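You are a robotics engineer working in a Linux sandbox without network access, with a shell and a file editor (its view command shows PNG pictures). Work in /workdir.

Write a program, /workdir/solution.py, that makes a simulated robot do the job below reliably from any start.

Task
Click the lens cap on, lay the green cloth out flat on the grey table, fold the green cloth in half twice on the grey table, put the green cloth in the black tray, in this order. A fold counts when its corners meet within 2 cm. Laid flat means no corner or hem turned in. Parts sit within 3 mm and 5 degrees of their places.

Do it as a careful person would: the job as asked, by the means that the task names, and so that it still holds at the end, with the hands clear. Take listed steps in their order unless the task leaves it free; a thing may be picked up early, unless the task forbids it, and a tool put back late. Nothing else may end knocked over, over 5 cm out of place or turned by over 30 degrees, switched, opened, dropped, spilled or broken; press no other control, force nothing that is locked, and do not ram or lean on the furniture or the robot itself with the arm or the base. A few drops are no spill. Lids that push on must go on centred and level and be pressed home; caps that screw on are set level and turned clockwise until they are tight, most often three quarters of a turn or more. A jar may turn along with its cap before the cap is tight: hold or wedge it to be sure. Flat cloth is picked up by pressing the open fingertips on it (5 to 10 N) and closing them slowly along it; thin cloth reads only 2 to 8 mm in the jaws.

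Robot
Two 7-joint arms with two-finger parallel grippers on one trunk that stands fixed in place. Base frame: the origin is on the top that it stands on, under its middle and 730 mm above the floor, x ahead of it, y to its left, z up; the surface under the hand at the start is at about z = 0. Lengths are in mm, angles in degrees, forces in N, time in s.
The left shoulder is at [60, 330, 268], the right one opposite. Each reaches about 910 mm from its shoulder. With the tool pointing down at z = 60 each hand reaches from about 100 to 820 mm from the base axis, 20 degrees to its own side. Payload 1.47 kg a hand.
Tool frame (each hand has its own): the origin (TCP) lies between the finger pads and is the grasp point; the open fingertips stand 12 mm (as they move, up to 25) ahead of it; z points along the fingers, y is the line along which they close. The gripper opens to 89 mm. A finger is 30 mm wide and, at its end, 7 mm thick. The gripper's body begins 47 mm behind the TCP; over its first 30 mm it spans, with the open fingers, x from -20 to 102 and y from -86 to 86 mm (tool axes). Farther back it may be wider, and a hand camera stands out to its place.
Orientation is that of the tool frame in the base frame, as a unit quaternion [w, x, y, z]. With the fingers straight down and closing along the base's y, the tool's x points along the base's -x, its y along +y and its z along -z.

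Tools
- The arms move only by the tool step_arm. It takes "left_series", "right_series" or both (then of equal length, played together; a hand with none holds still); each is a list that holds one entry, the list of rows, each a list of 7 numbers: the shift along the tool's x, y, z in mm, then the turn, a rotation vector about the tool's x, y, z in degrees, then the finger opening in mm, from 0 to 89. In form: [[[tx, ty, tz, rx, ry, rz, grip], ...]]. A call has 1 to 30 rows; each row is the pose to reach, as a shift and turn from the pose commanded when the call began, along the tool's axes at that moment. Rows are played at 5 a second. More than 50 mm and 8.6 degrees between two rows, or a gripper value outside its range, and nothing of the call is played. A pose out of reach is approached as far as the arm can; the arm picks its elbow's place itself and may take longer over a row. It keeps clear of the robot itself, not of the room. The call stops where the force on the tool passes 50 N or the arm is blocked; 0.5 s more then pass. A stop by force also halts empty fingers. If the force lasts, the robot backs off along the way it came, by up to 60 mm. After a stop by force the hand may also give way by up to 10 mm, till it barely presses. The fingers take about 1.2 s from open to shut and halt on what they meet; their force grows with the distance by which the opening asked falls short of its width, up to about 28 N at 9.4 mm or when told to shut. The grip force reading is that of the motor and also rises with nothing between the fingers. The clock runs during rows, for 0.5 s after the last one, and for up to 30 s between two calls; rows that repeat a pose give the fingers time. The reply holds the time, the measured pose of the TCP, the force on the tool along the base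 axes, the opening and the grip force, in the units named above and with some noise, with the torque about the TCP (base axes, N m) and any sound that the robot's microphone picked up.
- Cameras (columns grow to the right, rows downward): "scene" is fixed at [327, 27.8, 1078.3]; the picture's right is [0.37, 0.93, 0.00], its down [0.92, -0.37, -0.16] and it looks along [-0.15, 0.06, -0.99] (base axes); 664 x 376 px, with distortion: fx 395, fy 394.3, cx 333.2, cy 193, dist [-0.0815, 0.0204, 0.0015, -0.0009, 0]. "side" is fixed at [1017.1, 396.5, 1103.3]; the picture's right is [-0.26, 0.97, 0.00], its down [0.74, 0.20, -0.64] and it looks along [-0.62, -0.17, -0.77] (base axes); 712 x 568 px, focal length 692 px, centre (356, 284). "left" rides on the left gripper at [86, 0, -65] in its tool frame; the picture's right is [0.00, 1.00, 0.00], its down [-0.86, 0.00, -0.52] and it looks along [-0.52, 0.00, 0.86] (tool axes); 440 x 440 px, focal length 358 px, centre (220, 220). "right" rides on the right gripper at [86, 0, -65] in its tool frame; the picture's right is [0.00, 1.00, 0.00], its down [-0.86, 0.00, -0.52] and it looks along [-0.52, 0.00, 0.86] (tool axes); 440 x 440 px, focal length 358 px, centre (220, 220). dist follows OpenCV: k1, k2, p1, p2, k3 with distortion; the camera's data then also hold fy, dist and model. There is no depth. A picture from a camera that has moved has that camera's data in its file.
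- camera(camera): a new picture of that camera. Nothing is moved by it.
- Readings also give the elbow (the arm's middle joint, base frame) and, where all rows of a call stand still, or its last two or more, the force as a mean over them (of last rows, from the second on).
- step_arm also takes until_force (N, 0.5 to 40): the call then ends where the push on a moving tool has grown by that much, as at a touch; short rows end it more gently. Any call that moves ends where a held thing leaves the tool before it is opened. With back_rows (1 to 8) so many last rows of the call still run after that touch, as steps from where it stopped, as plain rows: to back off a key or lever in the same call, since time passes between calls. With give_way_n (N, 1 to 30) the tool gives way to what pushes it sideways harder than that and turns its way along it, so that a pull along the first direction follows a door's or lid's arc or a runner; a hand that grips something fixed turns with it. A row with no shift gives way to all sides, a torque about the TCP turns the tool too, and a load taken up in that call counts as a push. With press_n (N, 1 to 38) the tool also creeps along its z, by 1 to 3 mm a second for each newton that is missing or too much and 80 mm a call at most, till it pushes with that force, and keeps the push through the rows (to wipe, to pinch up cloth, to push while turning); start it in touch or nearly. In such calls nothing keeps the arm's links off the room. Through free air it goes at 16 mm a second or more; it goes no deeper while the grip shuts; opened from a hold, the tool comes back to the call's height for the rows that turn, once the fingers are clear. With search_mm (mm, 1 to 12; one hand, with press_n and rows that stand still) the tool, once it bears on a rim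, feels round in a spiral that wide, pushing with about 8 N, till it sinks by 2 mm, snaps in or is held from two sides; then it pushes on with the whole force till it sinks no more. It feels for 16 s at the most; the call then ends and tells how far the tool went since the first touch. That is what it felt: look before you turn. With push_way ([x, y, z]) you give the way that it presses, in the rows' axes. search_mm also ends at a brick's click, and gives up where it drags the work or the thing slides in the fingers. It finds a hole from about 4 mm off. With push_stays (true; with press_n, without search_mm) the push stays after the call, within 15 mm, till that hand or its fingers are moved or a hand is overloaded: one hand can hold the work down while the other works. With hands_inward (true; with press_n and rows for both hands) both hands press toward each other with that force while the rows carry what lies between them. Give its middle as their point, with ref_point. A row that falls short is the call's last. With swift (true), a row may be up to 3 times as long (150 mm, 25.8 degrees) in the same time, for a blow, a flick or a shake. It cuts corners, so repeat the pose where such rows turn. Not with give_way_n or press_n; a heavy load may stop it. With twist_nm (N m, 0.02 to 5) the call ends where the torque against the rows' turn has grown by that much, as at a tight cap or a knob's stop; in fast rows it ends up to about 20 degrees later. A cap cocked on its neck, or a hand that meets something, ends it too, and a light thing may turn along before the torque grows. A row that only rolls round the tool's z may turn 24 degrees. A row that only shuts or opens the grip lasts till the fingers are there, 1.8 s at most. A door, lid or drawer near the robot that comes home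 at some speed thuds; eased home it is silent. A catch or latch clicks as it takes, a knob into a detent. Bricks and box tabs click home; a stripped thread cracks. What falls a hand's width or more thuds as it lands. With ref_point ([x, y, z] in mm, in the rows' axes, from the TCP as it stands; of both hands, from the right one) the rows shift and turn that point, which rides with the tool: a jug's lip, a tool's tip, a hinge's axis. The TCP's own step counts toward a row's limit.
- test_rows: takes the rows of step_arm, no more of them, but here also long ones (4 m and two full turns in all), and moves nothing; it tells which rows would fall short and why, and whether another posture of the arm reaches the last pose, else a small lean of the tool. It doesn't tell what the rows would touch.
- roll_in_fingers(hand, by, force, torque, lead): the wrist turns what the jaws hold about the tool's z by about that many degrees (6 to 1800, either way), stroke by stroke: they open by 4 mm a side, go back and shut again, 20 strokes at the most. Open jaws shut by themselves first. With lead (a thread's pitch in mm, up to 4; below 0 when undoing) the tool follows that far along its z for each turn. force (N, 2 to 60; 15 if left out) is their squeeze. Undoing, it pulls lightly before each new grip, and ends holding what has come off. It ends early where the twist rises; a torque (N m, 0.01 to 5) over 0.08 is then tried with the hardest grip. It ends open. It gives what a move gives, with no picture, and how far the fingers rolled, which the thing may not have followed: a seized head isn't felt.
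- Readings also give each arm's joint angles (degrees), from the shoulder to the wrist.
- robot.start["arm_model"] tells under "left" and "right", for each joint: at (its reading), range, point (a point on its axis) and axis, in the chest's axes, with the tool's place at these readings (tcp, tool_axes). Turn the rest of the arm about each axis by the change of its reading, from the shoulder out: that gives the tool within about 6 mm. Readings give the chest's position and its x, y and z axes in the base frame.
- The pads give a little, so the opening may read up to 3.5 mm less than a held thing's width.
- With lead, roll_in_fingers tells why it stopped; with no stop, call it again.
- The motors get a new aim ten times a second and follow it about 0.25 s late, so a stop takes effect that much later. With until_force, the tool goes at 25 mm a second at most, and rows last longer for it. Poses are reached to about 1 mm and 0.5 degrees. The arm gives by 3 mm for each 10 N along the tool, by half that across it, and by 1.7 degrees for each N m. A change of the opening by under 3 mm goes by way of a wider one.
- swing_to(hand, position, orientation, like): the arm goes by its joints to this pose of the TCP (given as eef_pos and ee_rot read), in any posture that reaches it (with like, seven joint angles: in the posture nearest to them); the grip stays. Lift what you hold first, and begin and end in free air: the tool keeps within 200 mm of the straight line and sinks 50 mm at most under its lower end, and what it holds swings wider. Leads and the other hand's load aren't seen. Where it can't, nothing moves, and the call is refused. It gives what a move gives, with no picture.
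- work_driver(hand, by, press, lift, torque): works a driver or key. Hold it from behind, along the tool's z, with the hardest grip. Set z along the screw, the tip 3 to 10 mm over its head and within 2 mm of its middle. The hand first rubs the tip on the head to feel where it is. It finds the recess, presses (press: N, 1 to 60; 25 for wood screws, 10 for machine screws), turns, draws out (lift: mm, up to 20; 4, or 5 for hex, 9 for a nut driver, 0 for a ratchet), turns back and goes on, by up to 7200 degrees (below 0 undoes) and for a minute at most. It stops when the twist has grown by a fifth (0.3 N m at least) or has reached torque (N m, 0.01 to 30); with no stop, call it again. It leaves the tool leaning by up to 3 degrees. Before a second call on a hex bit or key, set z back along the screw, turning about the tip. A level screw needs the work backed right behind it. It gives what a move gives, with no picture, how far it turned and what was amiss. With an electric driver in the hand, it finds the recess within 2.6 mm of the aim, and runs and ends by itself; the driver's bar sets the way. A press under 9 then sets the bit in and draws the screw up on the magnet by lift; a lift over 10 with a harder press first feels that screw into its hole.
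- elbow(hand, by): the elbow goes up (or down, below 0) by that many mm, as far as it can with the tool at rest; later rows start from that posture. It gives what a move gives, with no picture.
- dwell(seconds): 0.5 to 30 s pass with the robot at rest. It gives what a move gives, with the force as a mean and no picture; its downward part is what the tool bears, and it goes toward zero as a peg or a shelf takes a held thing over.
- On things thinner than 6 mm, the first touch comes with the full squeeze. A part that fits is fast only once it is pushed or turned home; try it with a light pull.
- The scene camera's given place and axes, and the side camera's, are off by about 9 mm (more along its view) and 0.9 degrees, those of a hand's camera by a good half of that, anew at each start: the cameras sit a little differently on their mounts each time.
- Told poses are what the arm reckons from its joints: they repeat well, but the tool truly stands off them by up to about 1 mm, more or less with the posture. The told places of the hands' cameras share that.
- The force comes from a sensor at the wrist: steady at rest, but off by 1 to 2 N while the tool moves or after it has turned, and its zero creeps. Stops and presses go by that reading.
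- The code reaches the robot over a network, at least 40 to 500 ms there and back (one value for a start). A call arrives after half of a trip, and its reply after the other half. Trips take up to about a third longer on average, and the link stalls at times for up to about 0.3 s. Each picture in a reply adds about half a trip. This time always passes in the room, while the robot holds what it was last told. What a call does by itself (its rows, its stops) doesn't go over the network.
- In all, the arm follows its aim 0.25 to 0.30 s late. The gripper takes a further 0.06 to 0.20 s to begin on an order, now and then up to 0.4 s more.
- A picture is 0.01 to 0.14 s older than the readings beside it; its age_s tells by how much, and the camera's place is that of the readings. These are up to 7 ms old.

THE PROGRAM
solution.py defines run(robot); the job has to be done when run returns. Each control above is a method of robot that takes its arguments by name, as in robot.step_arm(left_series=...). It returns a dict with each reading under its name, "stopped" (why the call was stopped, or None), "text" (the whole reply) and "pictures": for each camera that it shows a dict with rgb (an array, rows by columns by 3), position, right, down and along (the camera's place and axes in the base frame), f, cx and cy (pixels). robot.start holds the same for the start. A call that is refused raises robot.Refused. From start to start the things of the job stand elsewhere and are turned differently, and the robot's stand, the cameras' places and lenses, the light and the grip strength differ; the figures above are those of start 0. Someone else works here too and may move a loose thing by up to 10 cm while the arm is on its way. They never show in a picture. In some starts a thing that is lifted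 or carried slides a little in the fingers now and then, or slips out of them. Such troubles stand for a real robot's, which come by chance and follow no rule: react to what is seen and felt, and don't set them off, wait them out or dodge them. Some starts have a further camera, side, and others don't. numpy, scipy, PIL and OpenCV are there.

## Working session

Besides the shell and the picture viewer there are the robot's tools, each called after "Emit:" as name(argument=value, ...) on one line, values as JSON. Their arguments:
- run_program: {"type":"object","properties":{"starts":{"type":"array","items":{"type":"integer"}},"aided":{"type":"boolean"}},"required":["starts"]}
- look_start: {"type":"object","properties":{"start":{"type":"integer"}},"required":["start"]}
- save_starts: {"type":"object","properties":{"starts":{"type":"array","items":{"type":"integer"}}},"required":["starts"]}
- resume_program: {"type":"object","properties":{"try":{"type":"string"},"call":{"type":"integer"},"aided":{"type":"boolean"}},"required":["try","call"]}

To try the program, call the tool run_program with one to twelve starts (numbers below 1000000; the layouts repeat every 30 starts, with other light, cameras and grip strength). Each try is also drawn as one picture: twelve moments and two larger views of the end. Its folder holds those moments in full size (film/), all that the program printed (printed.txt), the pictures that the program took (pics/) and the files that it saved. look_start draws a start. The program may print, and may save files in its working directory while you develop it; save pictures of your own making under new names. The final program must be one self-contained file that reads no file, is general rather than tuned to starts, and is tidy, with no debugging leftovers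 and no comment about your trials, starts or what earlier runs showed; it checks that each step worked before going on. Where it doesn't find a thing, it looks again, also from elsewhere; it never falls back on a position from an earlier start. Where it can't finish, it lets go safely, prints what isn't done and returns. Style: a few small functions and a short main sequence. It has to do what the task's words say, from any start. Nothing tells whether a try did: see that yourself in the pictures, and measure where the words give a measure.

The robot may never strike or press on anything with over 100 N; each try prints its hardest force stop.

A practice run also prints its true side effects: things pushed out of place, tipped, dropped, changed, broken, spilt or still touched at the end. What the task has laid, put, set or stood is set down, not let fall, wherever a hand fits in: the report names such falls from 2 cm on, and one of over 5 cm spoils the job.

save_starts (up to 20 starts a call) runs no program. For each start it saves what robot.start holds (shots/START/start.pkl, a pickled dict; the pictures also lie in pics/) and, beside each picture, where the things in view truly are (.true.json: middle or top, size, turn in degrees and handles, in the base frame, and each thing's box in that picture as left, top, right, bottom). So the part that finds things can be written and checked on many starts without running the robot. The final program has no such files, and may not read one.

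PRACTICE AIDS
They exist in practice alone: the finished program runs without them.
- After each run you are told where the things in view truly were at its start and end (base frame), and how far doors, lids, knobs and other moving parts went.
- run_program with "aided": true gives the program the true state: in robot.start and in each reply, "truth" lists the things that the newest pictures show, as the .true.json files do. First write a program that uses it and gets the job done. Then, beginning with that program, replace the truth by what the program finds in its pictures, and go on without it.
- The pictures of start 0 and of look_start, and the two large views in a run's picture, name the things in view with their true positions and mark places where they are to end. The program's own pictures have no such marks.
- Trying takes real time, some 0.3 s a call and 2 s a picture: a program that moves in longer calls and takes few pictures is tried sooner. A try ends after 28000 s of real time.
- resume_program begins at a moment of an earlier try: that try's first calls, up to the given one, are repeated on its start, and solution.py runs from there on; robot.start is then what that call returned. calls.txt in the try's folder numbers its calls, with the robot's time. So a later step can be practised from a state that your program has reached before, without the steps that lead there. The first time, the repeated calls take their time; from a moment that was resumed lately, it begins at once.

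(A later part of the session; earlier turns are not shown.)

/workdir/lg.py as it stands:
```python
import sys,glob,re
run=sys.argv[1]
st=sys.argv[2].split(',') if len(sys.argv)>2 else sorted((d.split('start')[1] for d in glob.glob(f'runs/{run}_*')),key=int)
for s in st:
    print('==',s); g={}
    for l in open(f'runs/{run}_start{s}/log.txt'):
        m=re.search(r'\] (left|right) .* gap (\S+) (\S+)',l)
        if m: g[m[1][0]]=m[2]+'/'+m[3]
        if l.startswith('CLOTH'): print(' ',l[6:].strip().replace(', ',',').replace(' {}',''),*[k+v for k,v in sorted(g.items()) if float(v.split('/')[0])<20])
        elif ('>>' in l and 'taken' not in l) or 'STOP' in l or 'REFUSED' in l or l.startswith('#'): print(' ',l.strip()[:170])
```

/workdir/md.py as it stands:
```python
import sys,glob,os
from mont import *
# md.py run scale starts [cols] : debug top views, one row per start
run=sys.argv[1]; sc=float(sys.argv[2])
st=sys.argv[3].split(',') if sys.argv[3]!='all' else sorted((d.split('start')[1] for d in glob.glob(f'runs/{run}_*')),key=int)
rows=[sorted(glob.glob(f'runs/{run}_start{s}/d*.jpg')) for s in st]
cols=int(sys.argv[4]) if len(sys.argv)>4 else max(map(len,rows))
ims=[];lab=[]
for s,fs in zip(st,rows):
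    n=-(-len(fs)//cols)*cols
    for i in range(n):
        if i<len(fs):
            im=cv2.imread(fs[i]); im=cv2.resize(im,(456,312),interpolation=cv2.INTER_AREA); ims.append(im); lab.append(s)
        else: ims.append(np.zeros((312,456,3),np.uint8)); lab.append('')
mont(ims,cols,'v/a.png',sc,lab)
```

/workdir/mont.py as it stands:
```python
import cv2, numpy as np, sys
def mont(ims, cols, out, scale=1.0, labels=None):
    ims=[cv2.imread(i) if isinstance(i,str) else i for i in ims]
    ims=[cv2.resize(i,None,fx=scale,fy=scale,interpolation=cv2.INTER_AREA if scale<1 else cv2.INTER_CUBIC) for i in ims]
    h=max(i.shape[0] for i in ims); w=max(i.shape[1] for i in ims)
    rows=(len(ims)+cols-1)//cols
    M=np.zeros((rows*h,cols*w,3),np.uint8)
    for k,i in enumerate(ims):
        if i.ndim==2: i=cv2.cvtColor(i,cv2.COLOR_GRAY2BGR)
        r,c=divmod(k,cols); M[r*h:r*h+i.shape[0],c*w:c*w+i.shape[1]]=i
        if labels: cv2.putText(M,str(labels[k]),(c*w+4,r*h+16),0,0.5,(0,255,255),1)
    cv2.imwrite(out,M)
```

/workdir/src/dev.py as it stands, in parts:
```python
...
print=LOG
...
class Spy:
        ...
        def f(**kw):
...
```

```bash
cd /workdir && python3 lg.py 017 | grep -v -E "centre|capped|mount|table|lens|^  # tray" | cut -c1-150
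```

```text
== 1
  # NIP 32
  20  >> every row is in reach
  33  >> heard: snap
  56 t=86 0.00 214 sp 0.30 | ([[102,-202,5],[180,-231,5],[296,-293,1],[144,-126,5]],0.28,58.0)
  64  >> stopped in row 1 (left hand): felt
  # span 160 216 gaps 1.1 2.5
  70 t=123 3.06 311 sp 0.86 | ([[393,-71,1],[342,-320,1],[644,-230,1],[499,30,19]],0.84,24.0)
  78  >> stopped in row 1 (left hand): felt
  # span 288 296 gaps 10.1 2.9
  # rect [309, 313, 314, 320] 7 6
  87 t=167 flat sp 1.02 | ([[296,-4,1],[296,-317,1],[612,-313,1],[598,0,1]],0.99,8.0)
  # gaps 3.2 10.1
  103 t=196 fold1 sp 0.51 | ([[286,-141,4],[293,-129,2],[610,-150,1],[595,-150,3]],0.49,24.0) [14,15,303,309,318,324]
  # rect [149, 159, 313, 322] 8 6
  # fold variant 70 5
  111  >> right hand out of reach, approached as far as the arm can: row 2 (row 2: the arm is stretched; short by 5.0 mm and 0.0 degrees)
  # gaps 2.9 9.7
  118 t=225 fold2 sp 0.32 | ([[464,-188,1],[401,-258,1],[513,-288,2],[466,-173,1]],0.32,25.0) [15,94,107,111,116,124]
  # rect [146, 157, 221, 226] 63 29
  # CHECK FAILS the second fold is not even
  # carry variant 30
  # gaps 4.0 0.8
  135 t=253 tray sp 0.33 | ([[149,-114,25],[255,-169,13],[257,-161,40],[131,-100,35]],0.32,42.0) [25,28,119,120,140,144]
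  # rect [118, 184, 218, 276] 74 35
  # CHECK FAILS the cloth doesn't lie neatly in the tray
== 2
  # NIP 40
  20  >> every row is in reach
  33  >> heard: snap
  55 t=80 0.00 209 sp 0.25 | ([[44,-168,5],[122,-187,5],[228,-296,5],[63,-162,5]],0.25,63.0)
  63  >> stopped in row 1 (right hand): felt
  # span 160 195 gaps 2.8 6.4
  69 t=117 corner sp 0.25 | ([[353,54,3],[411,-2,2],[579,-40,1],[383,-78,4]],0.26,40.0)
  84 t=152 0.93 301 sp 0.37 | ([[370,-245,2],[312,-172,3],[545,-122,1],[598,-45,19]],0.37,35.0)
  92  >> stopped in row 1 (right hand): felt
  # span 206 231 gaps 4.3 3.2
  99 t=184 2.06 297 sp 0.74 | ([[333,45,2],[278,-175,19],[569,-250,1],[600,-30,2]],0.73,28.0)
  107  >> stopped in row 1 (right hand): felt
  # span 272 283 gaps 9.9 10.4
  # rect [308, 310, 311, 316] 13 10
  116 t=219 3.20 301 sp 1.00 | ([[304,6,3],[307,-294,7],[606,-315,1],[610,-8,1]],0.98,14.0)
  # rect [311, 314, 314, 315] 12 9
  125 t=240 3.55 309 sp 1.01 | ([[299,-1,3],[316,-302,7],[617,-313,1],[611,0,1]],0.99,10.0)
  133  >> stopped in row 1 (left hand): felt
  # span 287 294 gaps 4.1 3.2
  140 t=280 2.61 301 sp 0.90 | ([[307,-81,1],[314,-296,7],[617,-310,2],[603,1,1]],0.87,23.0)
  148  >> stopped in row 1 (right hand): felt
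  # span 279 288 gaps 9.2 2.4
  # rect [300, 313, 314, 316] 20 17
  157 t=315 2.48 311 sp 0.99 | ([[293,-38,1],[303,-302,6],[606,-313,1],[603,-4,1]],0.97,24.0)
  # rect [306, 313, 315, 316] 12 10
  165 t=332 2.77 311 sp 1.00 | ([[303,13,3],[288,-272,6],[588,-312,1],[616,-4,1]],0.98,12.0)
  173  >> stopped in row 1 (left hand): felt
  # span 287 296 gaps 3.6 9.2
  180 t=367 2.54 302 sp 0.89 | ([[301,-49,2],[334,-295,6],[639,-278,1],[605,5,1]],0.87,24.0)
  188  >> stopped in row 1 (left hand): felt
  # span 280 287 gaps 2.8 9.9
  # rect [302, 312, 313, 316] 12 9
  197 t=406 2.75 313 sp 0.99 | ([[287,-3,1],[306,-296,6],[607,-301,1],[602,-3,1]],0.97,11.0)
  # rect [308, 313, 315, 315] 11 8
  205 t=424 3.02 311 sp 1.01 | ([[301,2,1],[313,-296,6],[617,-307,1],[617,-4,1]],0.97,11.0)
  213  >> stopped in row 1 (right hand): felt
  # span 289 295 gaps 3.6 3.2
  220 t=458 2.45 301 sp 0.91 | ([[301,-33,1],[325,-293,6],[629,-288,2],[607,-2,1]],0.89,21.0)
  228  >> stopped in row 1 (left hand): felt
  # span 277 283 gaps 9.9 9.9
  # rect [306, 310, 314, 316] 13 9
  239 t=494 last sp 1.00 | ([[293,-5,1],[303,-296,7],[606,-310,1],[607,-9,1]],0.96,11.0)
  # Gave up, as the cloth won't lie flat. Not done: spread the cloth, fold it and put it in the tray; slide the tray back.
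== 3
  # NIP 50
  22  >> every row is in reach
  36  >> stopped in row 2 (left hand): felt
  # Trying again: the cap has shifted in the fingers
  49  >> every row is in reach
  62  >> heard: snap
  84 t=122 corner sp 0.22 | ([[80,-185,5],[166,-202,5],[272,-299,29],[136,-161,5]],0.22,62.0)
  98 t=153 corner sp 0.19 | ([[531,-57,14],[491,-63,14],[416,-167,10],[383,-48,1]],0.19,56.0)
  113 t=185 0.76 237 sp 0.28 | ([[499,-216,1],[426,-275,1],[505,-127,14],[577,-16,5]],0.27,35.0)
  121  >> stopped in row 1 (left hand): felt
  # span 160 203 gaps 6.5 4.1
  128 t=220 corner sp 0.28 | ([[404,-165,1],[304,-112,1],[485,-75,1],[600,-8,2]],0.29,38.0)
  142 t=248 0.00 314 sp 0.35 | ([[350,-155,4],[613,-45,14],[427,-233,1],[315,-148,5]],0.35,44.0)
  150  >> stopped in row 1 (left hand): felt
  # span 190 211 gaps 5.3 7.7
  157 t=280 2.56 311 sp 0.69 | ([[330,-44,5],[574,-38,1],[581,-241,1],[276,-161,4]],0.67,32.0)
  165  >> stopped in row 1 (right hand): felt
  # span 279 294 gaps 8.8 2.4
  174 t=314 3.07 305 sp 0.93 | ([[315,4,7],[620,-5,12],[615,-313,2],[339,-285,2]],0.91,25.0)
  # rect [311, 312, 313, 314] 4 4
  182 t=332 flat sp 1.01 | ([[306,-1,4],[619,-3,6],[622,-311,1],[308,-308,12]],0.99,12.0)
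  # gaps 2.7 3.2
  198 t=362 fold1 sp 0.50 | ([[281,-145,5],[595,-140,9],[602,-150,1],[287,-151,1]],0.5,21.0) [9,15,308,314,315,321]
  # rect [148, 156, 313, 321] 7 5
  # fold variant 50 10
  206  >> right hand out of reach, approached as far as the arm can: row 3 (row 3: the arm is stretched; short by 14.0 mm and 0.0 degrees)
  208  >> right hand out of reach, approached as far as the arm can: row 4 (row 4: joint 4 at its end (1 is at the shoulder); short by 14.0 mm and 0.0
  209  >> right hand out of reach, approached as far as the arm can: row 1 (row 1: joint 4 at its end (1 is at the shoulder); short by 9.0 mm and 0.0 
  # gaps 9.5 3.2
  210  >> right hand out of reach, approached as far as the arm can: row 1 (row 1: joint 4 at its end (1 is at the shoulder); short by 42.0 mm and 0.0
  212  >> right hand out of reach, approached as far as the arm can: row 1 (row 1: joint 4 at its end (1 is at the shoulder); short by 41.0 mm and 4.0
  215 t=392 fold2 sp 0.27 | ([[508,-165,1],[528,-150,7],[533,-242,5],[502,-263,5]],0.28,50.0) [26,37,81,92,98,116]
  # rect [138, 163, 171, 187] 18 17
  # CHECK FAILS the second fold is not even
  # carry variant 30
  # gaps 6.8 2.7
  232 t=420 tray sp 0.36 | ([[151,-151,5],[204,-146,10],[252,-222,5],[235,-276,5]],0.35,25.0) [53,57,90,123,134,151]
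  # rect [172, 175, 194, 208] 33 27
  # CHECK FAILS the cloth doesn't lie neatly in the tray
== 4
  # NIP 32
  20  >> every row is in reach
  35  >> heard: snap
  58 t=81 0.81 240 sp 0.20 | ([[190,-193,5],[256,-233,5],[390,-258,1],[228,-177,19]],0.2,68.0)
  # Trying again: the cloth is not in the fingers
  68 t=97 0.84 219 sp 0.21 | ([[185,-189,5],[256,-232,5],[390,-255,1],[242,-160,31]],0.2,62.0)
  76  >> stopped in row 1 (left hand): felt
  # span 160 206 gaps 1.5 2.0
  83 t=129 2.73 306 sp 0.73 | ([[238,-51,9],[368,-255,1],[643,-112,1],[455,-102,1]],0.72,26.0)
  91  >> stopped in row 1 (right hand): felt
  # span 278 289 gaps 2.5 2.5
  # rect [284, 312, 314, 317] 11 8
  100 t=166 3.36 307 sp 0.96 | ([[248,-37,5],[301,-316,1],[610,-293,1],[554,11,1]],0.94,23.0)
  # rect [312, 313, 314, 315] 5 4
  108 t=185 flat sp 1.01 | ([[296,-3,5],[304,-315,3],[617,-312,1],[607,1,1]],1.0,6.0)
  # gaps 9.5 10.0
  123 t=214 fold1 sp 0.53 | ([[281,-125,4],[286,-146,1],[601,-148,1],[596,-128,1]],0.53,17.0) [21,22,311,315,315,321]
  # rect [161, 162, 314, 319] 7 5
  # fold variant 50 5
  131  >> right hand out of reach, approached as far as the arm can: row 3 (row 3: the arm is stretched; short by 9.0 mm and 0.0 degrees)
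  # gaps 3.5 8.8
  138 t=247 fold2 sp 0.30 | ([[445,-153,1],[470,-200,1],[477,-182,1],[462,-150,1]],0.3,24.0) [17,19,35,43,51,53]
  # rect [165, 166, 175, 177] 17 14
  # CHECK FAILS the second fold is not even
  # carry variant 48
  # gaps 4.8 4.8
  151  >> stopped in row 8 (right hand): the force on the tool passed its limit at 50 N (the readings are from after the stop); the commanded pose is 
  # Gave up, as the cloth is not in the fingers. Not done: spread the cloth, fold it and put it in the tray; slide the tray back.
  152  >> stopped in row 1 (left hand): felt
  154  >> stopped in row 1 (right hand): felt
== 5
  # NIP 50
  20  >> every row is in reach
  34  >> heard: snap
  54 t=86 corner sp 0.27 | ([[82,-187,5],[155,-224,5],[268,-317,38],[99,-160,5]],0.26,63.0)
  68 t=119 corner sp 0.18 | ([[547,-52,15],[532,-28,19],[454,-137,13],[412,-62,5]],0.18,55.0)
  82 t=157 0.00 241 sp 0.20 | ([[491,-124,3],[425,-100,11],[660,-86,1],[573,-97,22]],0.2,57.0)
  90  >> stopped in row 1 (right hand): felt
  # span 160 193 gaps 2.9 4.7
  96 t=191 corner sp 0.25 | ([[390,-131,3],[337,-30,31],[581,-22,3],[542,-57,20]],0.25,51.0)
  111 t=228 0.77 266 sp 0.22 | ([[631,-45,1],[579,-93,1],[418,-172,1],[415,-206,1]],0.23,65.0)
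  119  >> stopped in row 2 (left hand): felt
  # span 160 234 gaps 3.6 4.7
  126 t=263 corner sp 0.29 | ([[622,-47,8],[542,-107,33],[346,-131,1],[357,-159,1]],0.3,44.0)
  140 t=302 1.12 269 sp 0.35 | ([[434,-242,3],[397,-198,27],[594,-61,1],[619,-57,6]],0.35,36.0)
  148  >> stopped in row 1 (left hand): felt
  # span 161 190 gaps 4.3 2.9
  155 t=338 corner sp 0.24 | ([[351,-38,7],[448,-64,1],[564,-32,14],[585,-50,15]],0.24,39.0)
  169 t=368 0.00 244 sp 0.30 | ([[515,-147,15],[518,-86,21],[375,-133,5],[347,-117,3]],0.29,48.0)
  177  >> stopped in row 1 (left hand): felt
  # span 160 189 gaps 9.4 3.6
  184 t=401 corner sp 0.30 | ([[499,-132,11],[526,-78,2],[342,-51,14],[339,-13,1]],0.3,36.0)
  199 t=437 1.00 218 sp 0.23 | ([[482,-52,28],[514,-29,21],[408,-139,7],[396,-139,2]],0.23,39.0)
  207  >> stopped in row 1 (left hand): felt
  # span 160 163 gaps 4.7 5.0
  214 t=473 corner sp 0.23 | ([[481,41,31],[506,32,16],[368,-11,1],[355,-93,9]],0.24,44.0)
  230 t=512 last sp 0.32 | ([[443,-184,12],[339,-163,5],[473,-245,4],[614,-64,21]],0.32,57.0)
  # Gave up, as the cloth won't lie flat. Not done: spread the cloth, fold it and put it in the tray; slide the tray back.
== 6
  # NIP 50
  20  >> every row is in reach
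  35  >> heard: snap
  57 t=79 corner sp 0.22 | ([[123,-182,5],[197,-207,5],[312,-269,1],[163,-144,5]],0.22,67.0)
  71 t=111 0.77 226 sp 0.33 | ([[571,-47,1],[484,-40,17],[396,-141,1],[448,-200,1]],0.32,52.0)
  79  >> stopped in row 1 (right hand): felt
  # span 160 164 gaps 7.1 2.7
  86 t=144 1.49 269 sp 0.47 | ([[558,-18,12],[600,-66,1],[486,-235,3],[361,-32,1]],0.45,56.0)
  94  >> stopped in row 1 (left hand): felt
  # span 160 165 gaps 3.6 9.2
  102 t=178 2.77 307 sp 0.72 | ([[452,-268,3],[348,-324,1],[333,-13,1],[544,5,8]],0.69,26.0)
  110  >> stopped in row 1 (left hand): felt
  # span 283 293 gaps 2.3 3.6
  118 t=219 3.03 308 sp 0.93 | ([[306,-303,3],[312,-46,5],[614,4,1],[617,-310,1]],0.91,21.0)
  126  >> stopped in row 1 (left hand): felt
  # span 284 289 gaps 3.1 2.3
  # rect [286, 306, 313, 318] 9 7
  135 t=254 3.16 313 sp 0.96 | ([[302,-302,1],[324,-6,1],[639,-21,4],[609,-306,1]],0.93,23.0)
  # rect [310, 315, 316, 317] 6 6
  143 t=274 flat sp 1.02 | ([[288,-306,1],[299,1,1],[612,-3,3],[600,-313,1]],0.99,9.0)
  # gaps 10.1 2.3
  159 t=306 fold1 sp 0.55 | ([[281,-159,2],[288,-132,1],[605,-127,1],[594,-148,2]],0.55,15.0) [24,28,306,313,317,326]
  # rect [165, 167, 316, 324] 11 8
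  # CHECK FAILS the first fold is not even
  # fold variant 50 5
  167  >> right hand out of reach, approached as far as the arm can: row 3 (row 3: the arm is stretched; short by 19.0 mm and 0.0 degrees)
  169  >> right hand out of reach, approached as far as the arm can: row 1 (row 1: the arm is stretched; short by 8.0 mm and 0.0 degrees)
  # gaps 3.1 4.4
  174 t=334 fold2 sp 0.27 | ([[451,-208,1],[426,-153,2],[466,-152,1],[465,-180,4]],0.27,35.0) [28,31,40,47,58,60]
  # rect [150, 152, 169, 170] 7 5
  # carry variant 30
  # gaps 4.0 4.0
  186  >> stopped in row 8 (right hand): the force on the tool passed its limit at 52 N (the readings are from after the stop); the commanded pose is 
  # Gave up, as the cloth is not in the fingers. Not done: spread the cloth, fold it and put it in the tray; slide the tray back.
  187  >> stopped in row 1 (left hand): felt
== 7
  # NIP 32
  20  >> every row is in reach
  34  >> heard: snap
  55 t=80 1.00 246 sp 0.27 | ([[127,-197,5],[237,-224,5],[365,-264,1],[207,-313,5]],0.25,56.0)
  63  >> stopped in row 2 (left hand): felt
  # span 184 248 gaps 2.1 3.1
  70 t=114 1.48 308 sp 0.50 | ([[261,-90,4],[359,-231,1],[631,-73,1],[420,-163,3]],0.49,36.0)
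  78  >> stopped in row 1 (left hand): felt
  # span 241 250 gaps 1.7 2.7
  85 t=147 2.98 310 sp 0.86 | ([[303,-269,1],[322,-31,4],[614,-37,9],[617,-257,1]],0.84,19.0)
  93  >> stopped in row 1 (right hand): felt
  # span 286 294 gaps 10.1 3.6
  # rect [295, 313, 313, 316] 6 5
  102 t=186 3.16 310 sp 0.98 | ([[298,-332,-1],[291,-38,6],[600,-22,2],[611,-331,1]],0.96,13.0)
  # rect [311, 314, 314, 315] 4 4
  110 t=204 flat sp 1.02 | ([[299,-316,1],[300,-6,5],[610,-1,1],[614,-313,1]],0.98,7.0)
  # gaps 2.7 2.3
  125 t=232 fold1 sp 0.47 | ([[284,-144,3],[284,-151,5],[597,-147,4],[602,-151,1]],0.46,25.0) [7,7,313,313,318,318]
  # rect [143, 145, 312, 319] 6 5
  # CHECK FAILS the first fold is not even
  # fold variant 70 10
  133  >> right hand out of reach, approached as far as the arm can: row 2 (row 2: the arm is stretched; short by 12.0 mm and 0.0 degrees)
  # gaps 4.0 3.6
  140 t=259 fold2 sp 0.27 | ([[457,-174,1],[389,-185,1],[453,-164,4],[474,-185,1]],0.27,24.0) [11,20,30,67,69,85]
  # rect [157, 158, 160, 180] 22 16
  # CHECK FAILS the second fold is not even
  # carry variant 30
  # gaps 3.6 8.8
  152  >> stopped in row 7 (right hand): the held thing left the tool; the commanded pose is now the measured one
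  # Gave up, as the cloth is not in the fingers. Not done: spread the cloth, fold it and put it in the tray; slide the tray back.
  153  >> stopped in row 1 (left hand): felt
  155  >> stopped in row 1 (right hand): felt
== 15
  # NIP 50
  22  >> every row is in reach
  # Trying again: the cap is not in the fingers
  41  >> every row is in reach
  54  >> heard: snap
  64  >> the left upper arm leant on something, up to 44 N | stopped in row 6 (left hand): the arm was blocked (upper arm on something outside); the c
  76 t=114 0.76 220 sp 0.21 | ([[161,-243,5],[250,-257,5],[393,-301,1],[188,-245,54]],0.2,69.0)
  84  >> stopped in row 1 (right hand): felt
  # span 160 213 gaps 9.2 4.8
  91 t=147 corner sp 0.25 | ([[338,65,1],[438,6,1],[590,-11,1],[382,-74,1]],0.26,53.0)
  105 t=176 1.15 273 sp 0.28 | ([[403,-221,1],[330,-178,1],[405,-169,4],[591,-51,1]],0.28,36.0)
  113  >> stopped in row 1 (left hand): felt
  # span 162 176 gaps 3.3 2.4
  120 t=209 1.73 258 sp 0.63 | ([[339,-37,10],[356,-257,1],[587,-238,16],[541,-42,9]],0.62,36.0)
  128  >> stopped in row 1 (left hand): felt
  # span 160 176 gaps 3.5 2.9
  135 t=243 1.65 302 sp 0.78 | ([[539,-16,36],[334,-28,1],[310,-312,1],[537,-308,9]],0.77,36.0)
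  143  >> stopped in row 1 (left hand): felt
  # span 270 276 gaps 2.4 2.9
  151 t=287 1.99 298 sp 0.90 | ([[647,-274,1],[594,31,1],[312,-69,1],[349,-281,20]],0.88,20.0)
  159  >> stopped in row 1 (left hand): felt
  # span 274 288 gaps 2.4 2.4
  168 t=331 2.34 306 sp 0.78 | ([[499,-320,-90],[551,-125,1],[245,-80,10],[245,-362,37]],0.77,42.0)
  # rect [310, 312, 313, 315] 15 10
  176 t=349 3.38 309 sp 1.01 | ([[605,-308,1],[588,1,1],[274,-9,1],[303,-301,9]],0.98,11.0)
  184  >> stopped in row 1 (right hand): felt
  # span 285 293 gaps 2.9 9.9
  # rect [296, 312, 313, 314] 15 11
  191 t=384 2.42 314 sp 0.98 | ([[603,-315,1],[616,-6,2],[305,-11,1],[303,-278,10]],0.95,17.0)
  199  >> stopped in row 1 (right hand): felt
  # span 275 291 gaps 2.4 9.9
  208 t=426 3.04 312 sp 0.95 | ([[605,-264,2],[589,-6,1],[274,-25,1],[309,-316,16]],0.92,22.0)
  # rect [282, 314, 315, 317] 18 12
  216 t=445 3.16 312 sp 0.97 | ([[614,-267,1],[613,-1,2],[298,-3,1],[317,-296,16]],0.94,20.0)
  224  >> stopped in row 1 (left hand): felt
  # span 290 297 gaps 5.9 2.9
  233 t=492 last sp 0.94 | ([[605,-322,1],[595,-26,1],[302,-40,1],[302,-292,16]],0.92,22.0)
  # Gave up, as the cloth won't lie flat. Not done: spread the cloth, fold it and put it in the tray; slide the tray back.
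== 16
  # NIP 40
  20  >> every row is in reach
  33  >> heard: snap
  56 t=88 0.00 296 sp 0.26 | ([[174,-195,5],[276,-207,2],[429,-220,1],[264,-129,14]],0.24,71.0)
  64  >> stopped in row 2 (right hand): felt
  # span 200 273 gaps 2.8 3.2
  71 t=123 2.20 310 sp 0.60 | ([[312,-13,2],[414,-274,3],[660,-81,1],[476,-111,1]],0.59,49.0)
  # span 265 391 gaps 9.9 28.4
  88 t=180 corner sp 0.30 | ([[624,42,2],[646,-63,1],[661,-305,4],[659,-40,1]],0.3,45.0)
  102 t=217 1.36 308 sp 0.34 | ([[560,-42,1],[459,-127,1],[326,-238,7],[466,-156,5]],0.33,40.0)
  110  >> stopped in row 1 (right hand): felt
  # span 244 297 gaps 7.6 2.4
  117 t=252 1.31 247 sp 0.42 | ([[611,-48,22],[531,-152,1],[296,-64,1],[511,-264,1]],0.41,46.0)
  125  >> stopped in row 1 (right hand): felt
  # span 181 216 gaps 2.4 2.8
  131 t=282 0.93 277 sp 0.53 | ([[590,-139,1],[333,-189,5],[308,-47,14],[595,-41,3]],0.51,40.0)
  139  >> stopped in row 1 (right hand): felt
  # span 199 254 gaps 4.1 2.8
  146 t=316 0.00 355 sp 0.54 | ([[601,-34,2],[310,-25,1],[418,-176,1],[675,-73,-27]],0.53,34.0)
  154  >> stopped in row 1 (right hand): felt
  # span 253 291 gaps 2.0 4.8
  162 t=350 0.94 271 sp 0.55 | ([[583,-71,2],[283,-83,2],[414,-249,14],[631,-115,1]],0.54,42.0)
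  170  >> stopped in row 2 (left hand): felt
  # span 184 248 gaps 2.4 9.2
  # Trying again: the cloth is not in the fingers
  176 t=386 corner sp 0.26 | ([[623,-309,3],[599,-252,1],[577,-291,14],[571,-59,21]],0.27,41.0)
  190 t=420 0.00 315 sp 0.33 | ([[603,-87,3],[415,-122,2],[364,-194,5],[393,-173,32]],0.32,65.0)
  198  >> stopped in row 2 (left hand): felt
  # span 222 288 gaps 3.6 2.4
  202  >> stopped in row 3 (right hand): the held thing left the tool; the commanded pose is now the measured one
  205 t=454 corner sp 0.21 | ([[602,-107,2],[442,-114,1],[332,-69,10],[412,-93,20]],0.21,46.0)
  221 t=487 last sp 0.31 | ([[612,-58,5],[371,-96,21],[402,-221,7],[385,-105,11]],0.3,63.0)
  # Gave up, as the cloth won't lie flat. Not done: spread the cloth, fold it and put it in the tray; slide the tray back.
== 19
  # NIP 50
  20  >> every row is in reach
  33  >> heard: snap
  56 t=85 1.29 265 sp 0.27 | ([[155,-185,5],[233,-214,5],[367,-285,1],[205,-147,5]],0.25,55.0)
  64  >> stopped in row 2 (right hand): felt
  # span 160 224 gaps 8.8 6.0
  71 t=123 corner sp 0.26 | ([[368,48,3],[409,-39,3],[652,-14,1],[399,-99,3]],0.27,47.0)
  85 t=153 1.28 301 sp 0.29 | ([[396,-235,9],[372,-136,1],[494,-208,1],[616,-33,6]],0.29,51.0)
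  93  >> stopped in row 1 (left hand): felt
  # span 187 212 gaps 3.6 3.6
  101 t=187 1.71 272 sp 0.54 | ([[410,38,12],[357,-127,1],[610,-238,1],[645,-40,8]],0.53,36.0)
  109  >> stopped in row 1 (right hand): felt
  # span 170 217 gaps 2.4 2.7
  115 t=218 3.15 312 sp 0.86 | ([[359,-271,1],[393,-47,23],[644,-36,3],[673,-256,7]],0.85,26.0)
  123  >> stopped in row 1 (left hand): felt
  # span 280 287 gaps 10.4 2.4
  # rect [301, 310, 312, 314] 7 5
  132 t=257 flat sp 0.99 | ([[309,-309,1],[310,-8,1],[622,-6,3],[622,-313,3]],0.96,11.0)
  # gaps 2.7 2.7
  147 t=285 fold1 sp 0.48 | ([[288,-137,1],[287,-148,3],[601,-141,3],[604,-150,1]],0.47,26.0) [10,11,313,314,316,317]
  # rect [147, 149, 311, 312] 5 9
  # fold variant 70 5
  155  >> right hand out of reach, approached as far as the arm can: row 3 (row 3: the arm is stretched; short by 13.0 mm and 0.0 degrees)
  # gaps 4.4 4.1
  162 t=314 fold2 sp 0.27 | ([[462,-163,1],[446,-168,1],[449,-139,1],[465,-153,1]],0.27,31.0) [10,17,21,24,27,29]
  # rect [154, 157, 166, 175] 20 16
  # CHECK FAILS the second fold is not even
  # carry variant 48
  # gaps 6.8 4.4
  179 t=343 tray sp 0.27 | ([[185,-171,5],[172,-170,5],[173,-151,9],[186,-165,6]],0.26,36.0) [6,13,15,19,19,24]
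  # rect [152, 158, 165, 180] 17 12
  # CHECK FAILS the cloth doesn't lie neatly in the tray
== 24
  # NIP 40
  20  >> every row is in reach
  33  >> heard: snap
  56 t=82 corner sp 0.23 | ([[105,-160,5],[190,-172,5],[312,-250,1],[139,-134,7]],0.21,68.0)
  70 t=118 0.00 291 sp 0.33 | ([[652,-74,1],[400,-181,11],[381,-136,1],[511,-201,1]],0.32,47.0)
  78  >> stopped in row 1 (left hand): felt
  # span 199 230 gaps 2.7 4.8
  84 t=148 0.00 288 sp 0.31 | ([[636,-30,1],[354,-45,13],[361,-80,3],[444,-116,1]],0.31,35.0)
  92  >> stopped in row 1 (right hand): felt
  # span 190 244 gaps 2.4 4.8
  98 t=178 1.09 267 sp 0.36 | ([[632,-7,1],[421,-112,1],[291,-82,4],[401,-152,1]],0.36,29.0)
  106  >> stopped in row 1 (left hand): felt
  # span 180 238 gaps 3.6 2.7
  # rect [284, 302, 315, 319] 15 20
  113 t=208 3.26 314 sp 0.96 | ([[646,22,1],[657,-264,2],[342,-278,4],[351,23,31]],0.94,31.0)
  121  >> stopped in row 1 (left hand): felt
  # span 284 294 gaps 10.0 10.0
  # rect [306, 309, 313, 316] 10 8
  130 t=244 2.96 307 sp 1.00 | ([[663,-15,1],[658,-315,2],[342,-313,1],[360,-8,25]],0.96,25.0)
  138  >> stopped in row 1 (left hand): felt
  # span 285 292 gaps 2.7 3.2
  # rect [304, 308, 313, 315] 9 7
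  146 t=281 flat sp 0.99 | ([[672,-290,-2],[366,-316,2],[337,-16,1],[646,18,7]],0.96,17.0)
  # gaps 2.4 9.5
  161 t=308 fold1 sp 0.52 | ([[602,-148,2],[288,-146,1],[285,-129,1],[600,-134,9]],0.51,16.0) [16,17,312,314,315,318]
  # rect [157, 161, 313, 316] 5 4
  # fold variant 70 10
  169  >> right hand out of reach, approached as far as the arm can: row 3 (row 3: the arm is stretched; short by 12.0 mm and 0.0 degrees)
  # gaps 3.6 4.4
  176 t=338 fold2 sp 0.28 | ([[466,-187,4],[433,-205,1],[444,-143,1],[461,-164,14]],0.27,29.0) [26,30,38,49,51,63]
  # rect [153, 155, 166, 192] 25 21
  # CHECK FAILS the second fold is not even
  # carry variant 48
  # gaps 4.8 4.1
  190  >> stopped in row 9 (right hand): the force on the tool passed its limit at 54 N (the readings are from after the stop); the commanded pose is 
  # Gave up, as the cloth is not in the fingers. Not done: spread the cloth, fold it and put it in the tray; slide the tray back.
  191  >> stopped in row 1 (left hand): felt
  193  >> stopped in row 1 (right hand): felt
== 25
  # NIP 40
  20  >> every row is in reach
  # Trying again: the cap is not in the fingers
  37  >> every row is in reach
  52  >> heard: snap
  74 t=123 corner sp 0.26 | ([[54,-252,5],[136,-293,5],[245,-372,33],[98,-209,5]],0.26,58.0)
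  88 t=160 1.18 306 sp 0.31 | ([[372,-228,1],[450,-202,1],[642,-79,1],[426,-40,1]],0.31,46.0)
  # Trying again: the cloth is not in the fingers
  98 t=182 1.02 296 sp 0.32 | ([[362,-228,1],[447,-204,1],[637,-74,1],[428,-37,1]],0.32,49.0)
  # Trying again: the cloth is not in the fingers
  108 t=203 1.13 278 sp 0.33 | ([[361,-226,1],[444,-206,1],[628,-92,1],[431,-32,1]],0.33,49.0)
  # span 207 356 gaps 3.6 2.1
  123 t=237 1.35 305 sp 0.52 | ([[267,-146,10],[537,-282,1],[687,-81,-15],[473,-274,9]],0.51,17.0)
  # Trying again: the cloth is not in the fingers
  133 t=256 1.10 298 sp 0.51 | ([[272,-145,1],[538,-282,1],[687,-78,-13],[473,-276,8]],0.5,24.0)
  141  >> stopped in row 1 (left hand): felt
  # span 210 230 gaps 2.9 2.3
  147 t=289 2.93 311 sp 0.85 | ([[317,-36,8],[589,-37,3],[562,-295,1],[260,-226,7]],0.82,26.0)
  155  >> stopped in row 1 (left hand): felt
  # span 276 284 gaps 9.1 9.9
  # rect [308, 315, 316, 317] 16 12
  165 t=336 3.55 312 sp 1.02 | ([[300,-3,4],[586,-23,28],[612,-316,1],[299,-313,5]],0.96,28.0)
  173  >> stopped in row 1 (left hand): felt
  # span 288 299 gaps 3.1 3.6
  182 t=380 2.62 313 sp 0.92 | ([[614,-59,1],[588,-303,27],[284,-299,1],[310,-5,1]],0.88,27.0)
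  190  >> stopped in row 1 (left hand): felt
  # span 285 287 gaps 2.3 2.9
  # rect [299, 306, 315, 318] 12 9
  199 t=424 3.06 301 sp 0.99 | ([[634,-26,16],[600,-313,12],[304,-303,1],[322,-2,2]],0.95,16.0)
  207  >> stopped in row 1 (left hand): felt
  # span 279 295 gaps 3.1 9.1
  # rect [305, 307, 309, 317] 17 12
  215 t=464 2.24 312 sp 0.98 | ([[613,-320,13],[320,-308,13],[308,-13,1],[611,-11,1]],0.95,20.0)
  221  >> stopped in row 2 (right hand): the held thing left the tool; the commanded pose is now the measured one
  # Trying again: the cloth is not in the fingers
  # rect [306, 310, 312, 316] 21 15
  227 t=492 last sp 0.99 | ([[619,-334,2],[325,-314,11],[308,-25,1],[617,-29,3]],0.94,13.0)
  # Gave up, as the cloth won't lie flat. Not done: spread the cloth, fold it and put it in the tray; slide the tray back.
```

```bash
cd /workdir && python3 md.py 017 0.42 all
```

```text
(no output)
```

View /workdir/v/a.png

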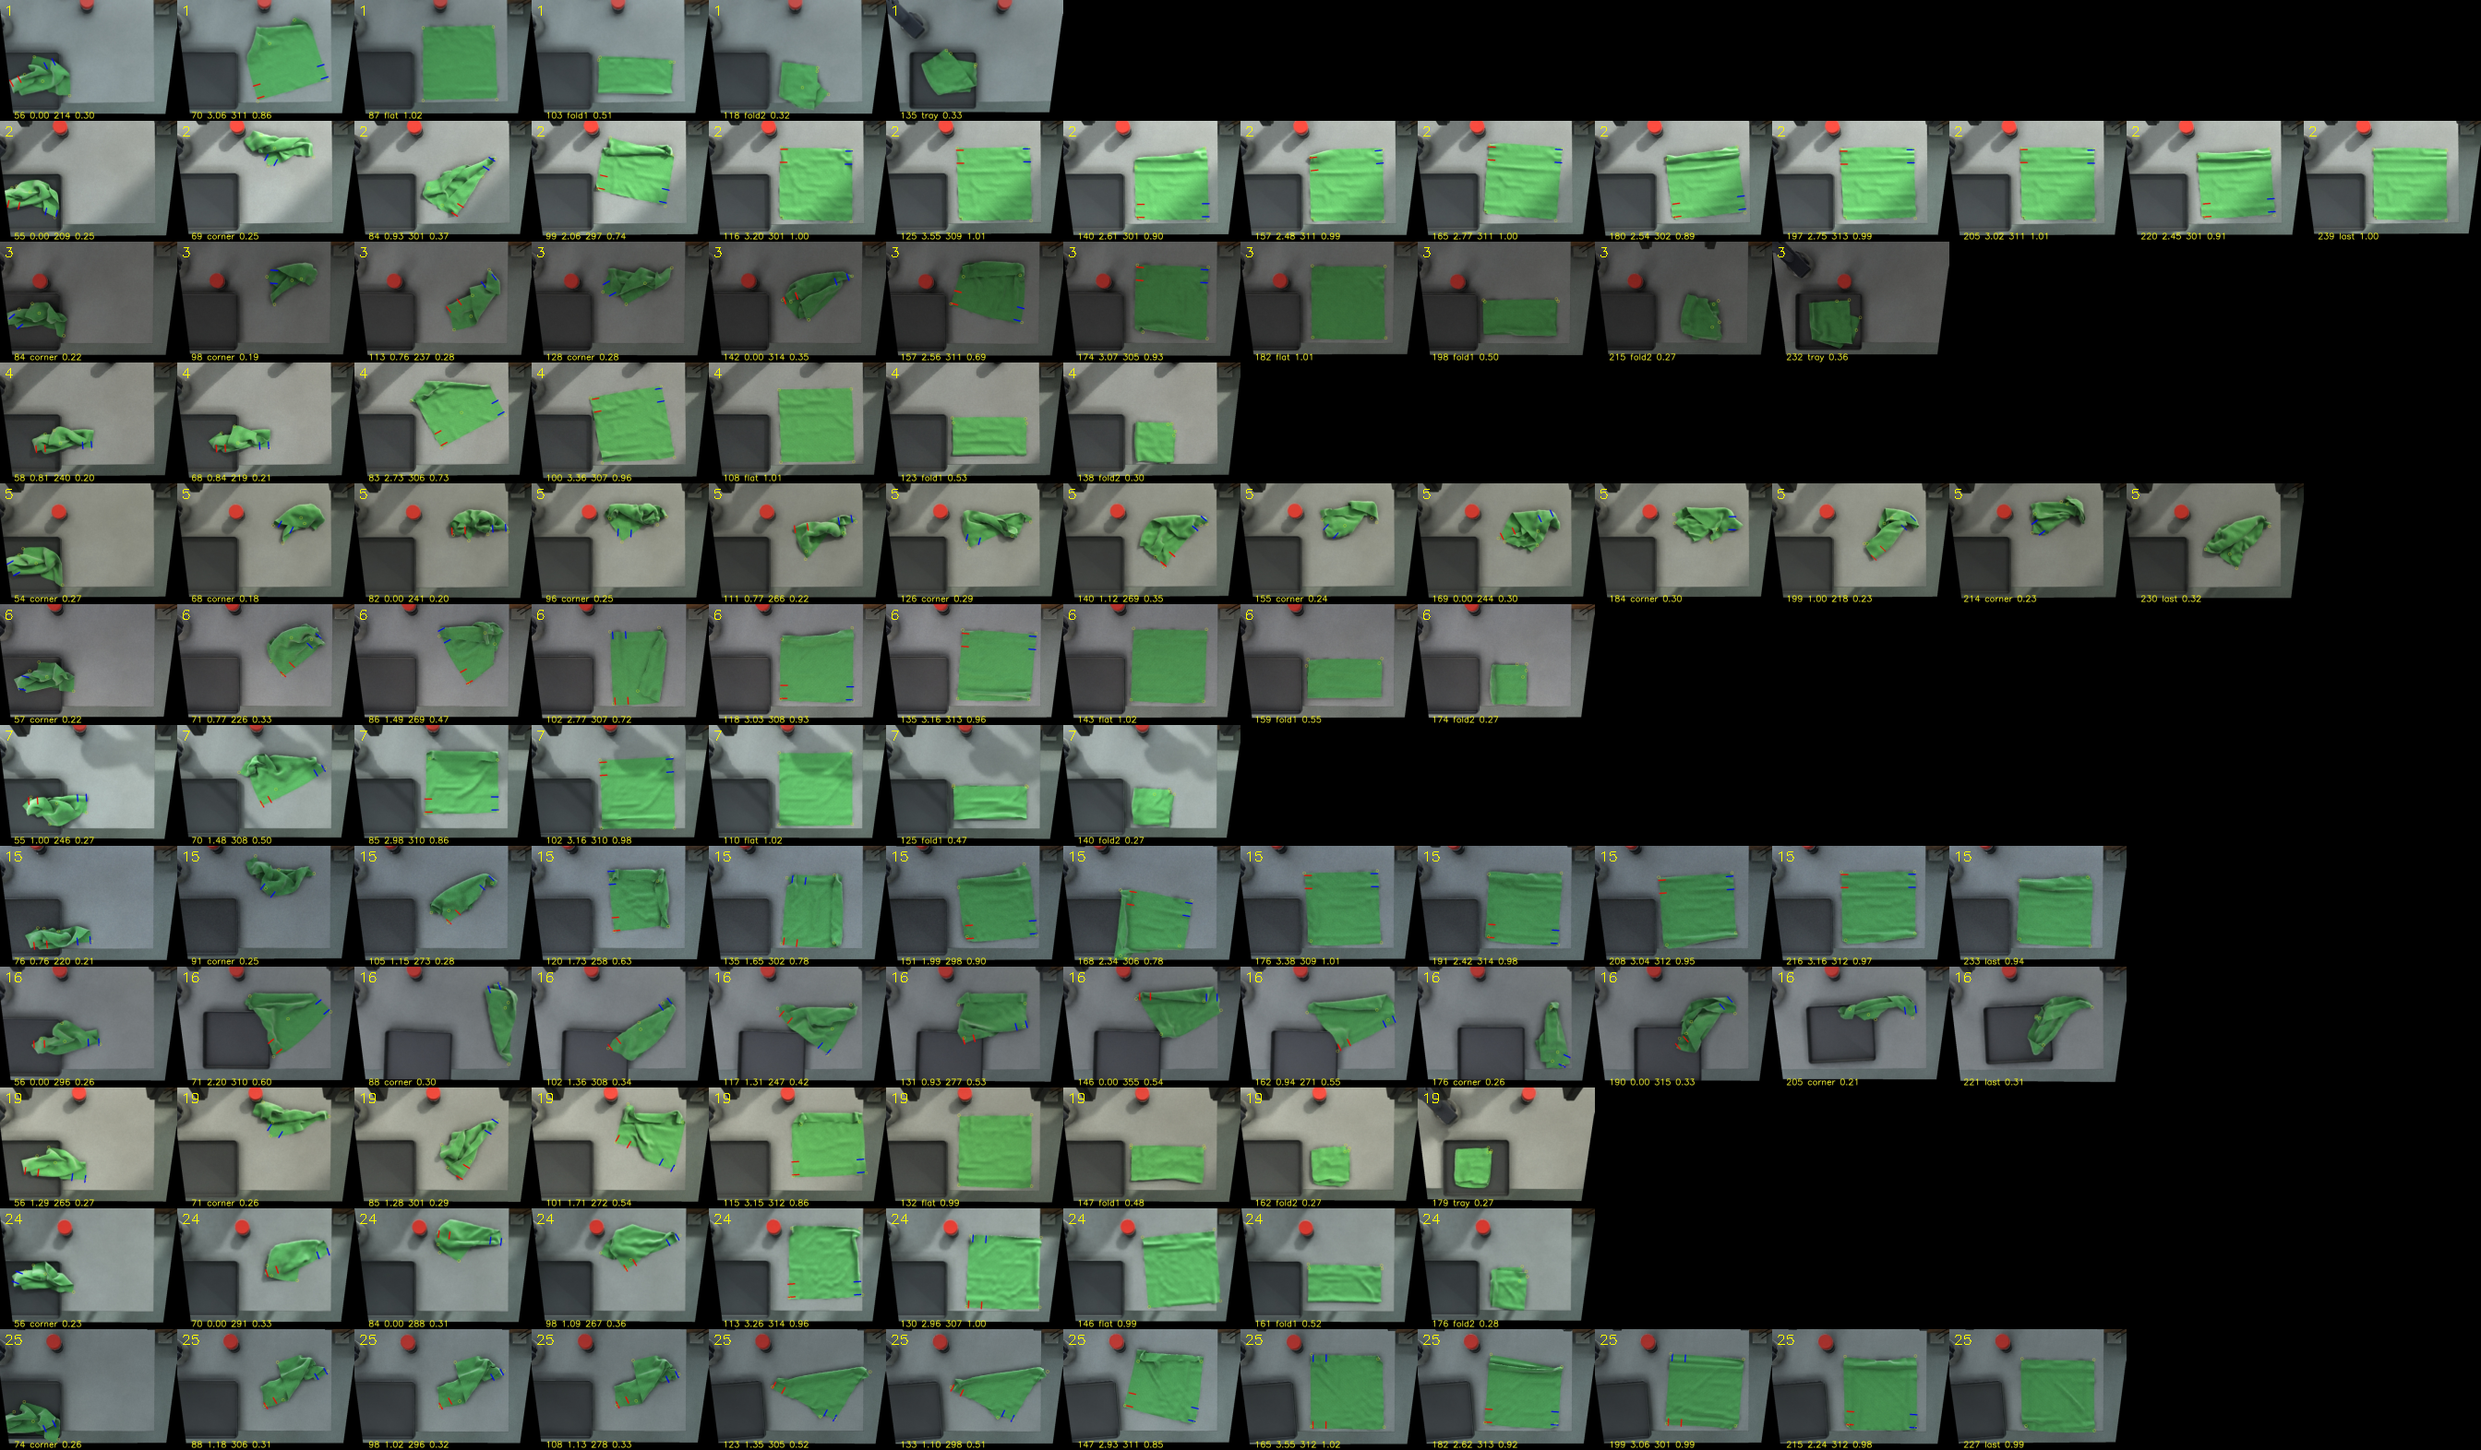

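```bash
cd /workdir && cat > mt.py <<'E'
import sys,glob,re
from mont import *
# mt.py run starts tags cols scale: crops of debug views with given tags round the cloth
run=sys.argv[1]; ims=[];lab=[]
half=int(sys.argv[6]) if len(sys.argv)>6 else 130
st=sys.argv[2].split(',') if sys.argv[2]!='all' else sorted((d.split('start')[1] for d in glob.glob(f'runs/{run}_*')),key=int)
for s in st:
    for n,tag in re.findall(r'CLOTH (\d+) \S+ (\S+)',open(f'runs/{run}_start{s}/log.txt').read()):
        if re.match(sys.argv[3],tag):
            im=cv2.imread(f'runs/{run}_start{s}/d{int(n):03d}.jpg'); f=im.astype(float)
            m=(f[...,1]>1.3*f[...,2]+3)&(f[...,1]>1.2*f[...,0]+3); c=np.median(np.argwhere(m),0)[::-1]
            k=220/half; M=np.array([[k,0,220-k*c[0]],[0,k,220-k*c[1]]])
            g=150/np.median(f[m][:,1])
            ims.append(np.clip(cv2.warpAffine(im,M,(440,440),flags=cv2.INTER_CUBIC)*g,0,255).astype(np.uint8)); lab.append(f'{s} {n} {tag}')
mont(ims,int(sys.argv[4]),'v/a.png',float(sys.argv[5]),lab)
E
python3 mt.py 017 all fold2 4 0.9; cp v/a.png v/b.png; python3 - <<'E'
import re
for s in (1,3,4,6,7,19,24):
    print(s,[m for m in re.findall(r'PEEK (\d+) (\S+) (.*)',open(f'/workdir/runs/017_start{s}/log.txt').read())][-5:])
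E
```

```text
1 [('96', 'hung', '([[288, -119, 59], [293, -124, 44], [609, -127, 61], [590, -105, 59]], 0.13, 201.0) max 321'), ('112', 'hung', '([[492, -177, 42], [467, -257, 1], [518, -244, 1], [532, -163, 49]], 0.1, 200.0) max 124'), ('127', 'pinched', '([[466, -189, 1], [402, -258, 1], [513, -288, 2], [464, -171, 1]], 0.3, 35.0) max 127'), ('129', 'rim', '([[244, -103, 33], [260, -204, 2], [364, -155, 2], [220, -93, 28]], 0.3, 45.0) max 159'), ('131', 'laid', '([[150, -113, 25], [255, -169, 13], [262, -162, 43], [130, -100, 35]], 0.3, 43.0) max 146')]
3 [('191', 'hung', '([[281, -98, 58], [585, -71, 56], [603, -107, 59], [291, -121, 61]], 0.11, 208.0) max 322'), ('207', 'hung', '([[480, -169, 52], [519, -157, 60], [506, -233, 9], [493, -245, 11]], 0.1, 209.0) max 104'), ('224', 'pinched', '([[511, -160, 1], [533, -153, 8], [533, -249, 4], [502, -264, 5]], 0.24, 39.0) max 115'), ('226', 'rim', '([[248, -151, 7], [286, -147, 3], [330, -219, 1], [305, -274, 1]], 0.29, 42.0) max 136'), ('228', 'laid', '([[151, -151, 5], [205, -147, 11], [252, -223, 5], [235, -276, 5]], 0.32, 34.0) max 151')]
4 [('93', 'hung', '([[271, 52, 67], [298, 20, 298], [613, 19, 299], [574, 42, 37]], 0.13, 332.0) max 415'), ('117', 'hung', '([[281, -92, 43], [287, -103, 57], [602, -98, 61], [594, -100, 45]], 0.1, 203.0) max 322'), ('132', 'hung', '([[496, -146, 58], [500, -183, 43], [519, -174, 44], [521, -144, 64]], 0.07, 213.0) max 49'), ('148', 'pinched', '([[454, -158, 1], [475, -208, 1], [484, -190, 1], [470, -158, 1]], 0.24, 42.0) max 54'), ('150', 'rim', '([[247, -138, 1], [277, -182, 1], [276, -161, 1], [250, -133, 1]], 0.21, 59.0) max 56')]
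6 [('128', 'hung', '([[300, 14, 301], [311, 28, 61], [622, 47, 59], [607, 12, 304]], 0.13, 330.0) max 404'), ('152', 'hung', '([[285, -108, 58], [295, -110, 37], [608, -98, 44], [598, -104, 60]], 0.09, 202.0) max 323'), ('168', 'hung', '([[493, -193, 33], [510, -165, 58], [512, -150, 57], [519, -177, 57]], 0.06, 213.0) max 53'), ('183', 'pinched', '([[452, -209, 1], [430, -153, 1], [466, -152, 1], [465, -180, 3]], 0.22, 50.0) max 60'), ('185', 'rim', '([[273, -208, 3], [246, -151, 3], [278, -151, 1], [279, -179, 3]], 0.22, 67.0) max 63')]
7 [('95', 'hung', '([[296, 21, 297], [310, 73, 67], [613, 71, 69], [608, 17, 284]], 0.18, 325.0) max 394'), ('119', 'hung', '([[285, -110, 50], [288, -93, 60], [597, -102, 60], [601, -115, 61]], 0.1, 201.0) max 316'), ('134', 'hung', '([[520, -173, 49], [502, -178, 56], [544, -158, 62], [528, -175, 36]], 0.08, 209.0) max 47'), ('149', 'pinched', '([[457, -168, 1], [390, -182, 1], [450, -156, 2], [474, -179, 1]], 0.25, 34.0) max 84'), ('151', 'rim', '([[291, -157, 1], [227, -182, 1], [284, -148, 2], [311, -170, 1]], 0.24, 48.0) max 85')]
19 [('141', 'hung', '([[287, -116, 48], [291, -100, 61], [597, -98, 60], [596, -138, 64]], 0.11, 209.0) max 311'), ('156', 'hung', '([[511, -165, 45], [498, -167, 52], [548, -148, 72], [522, -158, 48]], 0.08, 208.0) max 57'), ('171', 'pinched', '([[465, -158, 1], [450, -163, 1], [450, -136, 1], [466, -149, 1]], 0.22, 47.0) max 27'), ('173', 'rim', '([[261, -158, 34], [260, -159, 15], [250, -140, 31], [261, -152, 37]], 0.18, 62.0) max 27'), ('175', 'laid', '([[186, -163, 5], [172, -165, 5], [171, -144, 9], [186, -158, 6]], 0.22, 44.0) max 25')]
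24 [('123', 'hung', '([[654, 36, 58], [655, 20, 300], [337, 22, 300], [363, 65, 58]], 0.1, 326.0) max 399'), ('155', 'hung', '([[595, -102, 59], [291, -104, 56], [286, -98, 46], [598, -86, 57]], 0.08, 207.0) max 312'), ('170', 'hung', '([[515, -175, 50], [501, -190, 29], [515, -139, 62], [529, -164, 55]], 0.08, 201.0) max 62'), ('187', 'pinched', '([[475, -191, 8], [441, -202, 1], [452, -139, 1], [467, -167, 15]], 0.22, 49.0) max 64'), ('189', 'rim', '([[264, -172, 3], [264, -204, 1], [231, -124, 1], [253, -153, 17]], 0.21, 63.0) max 87')]
```

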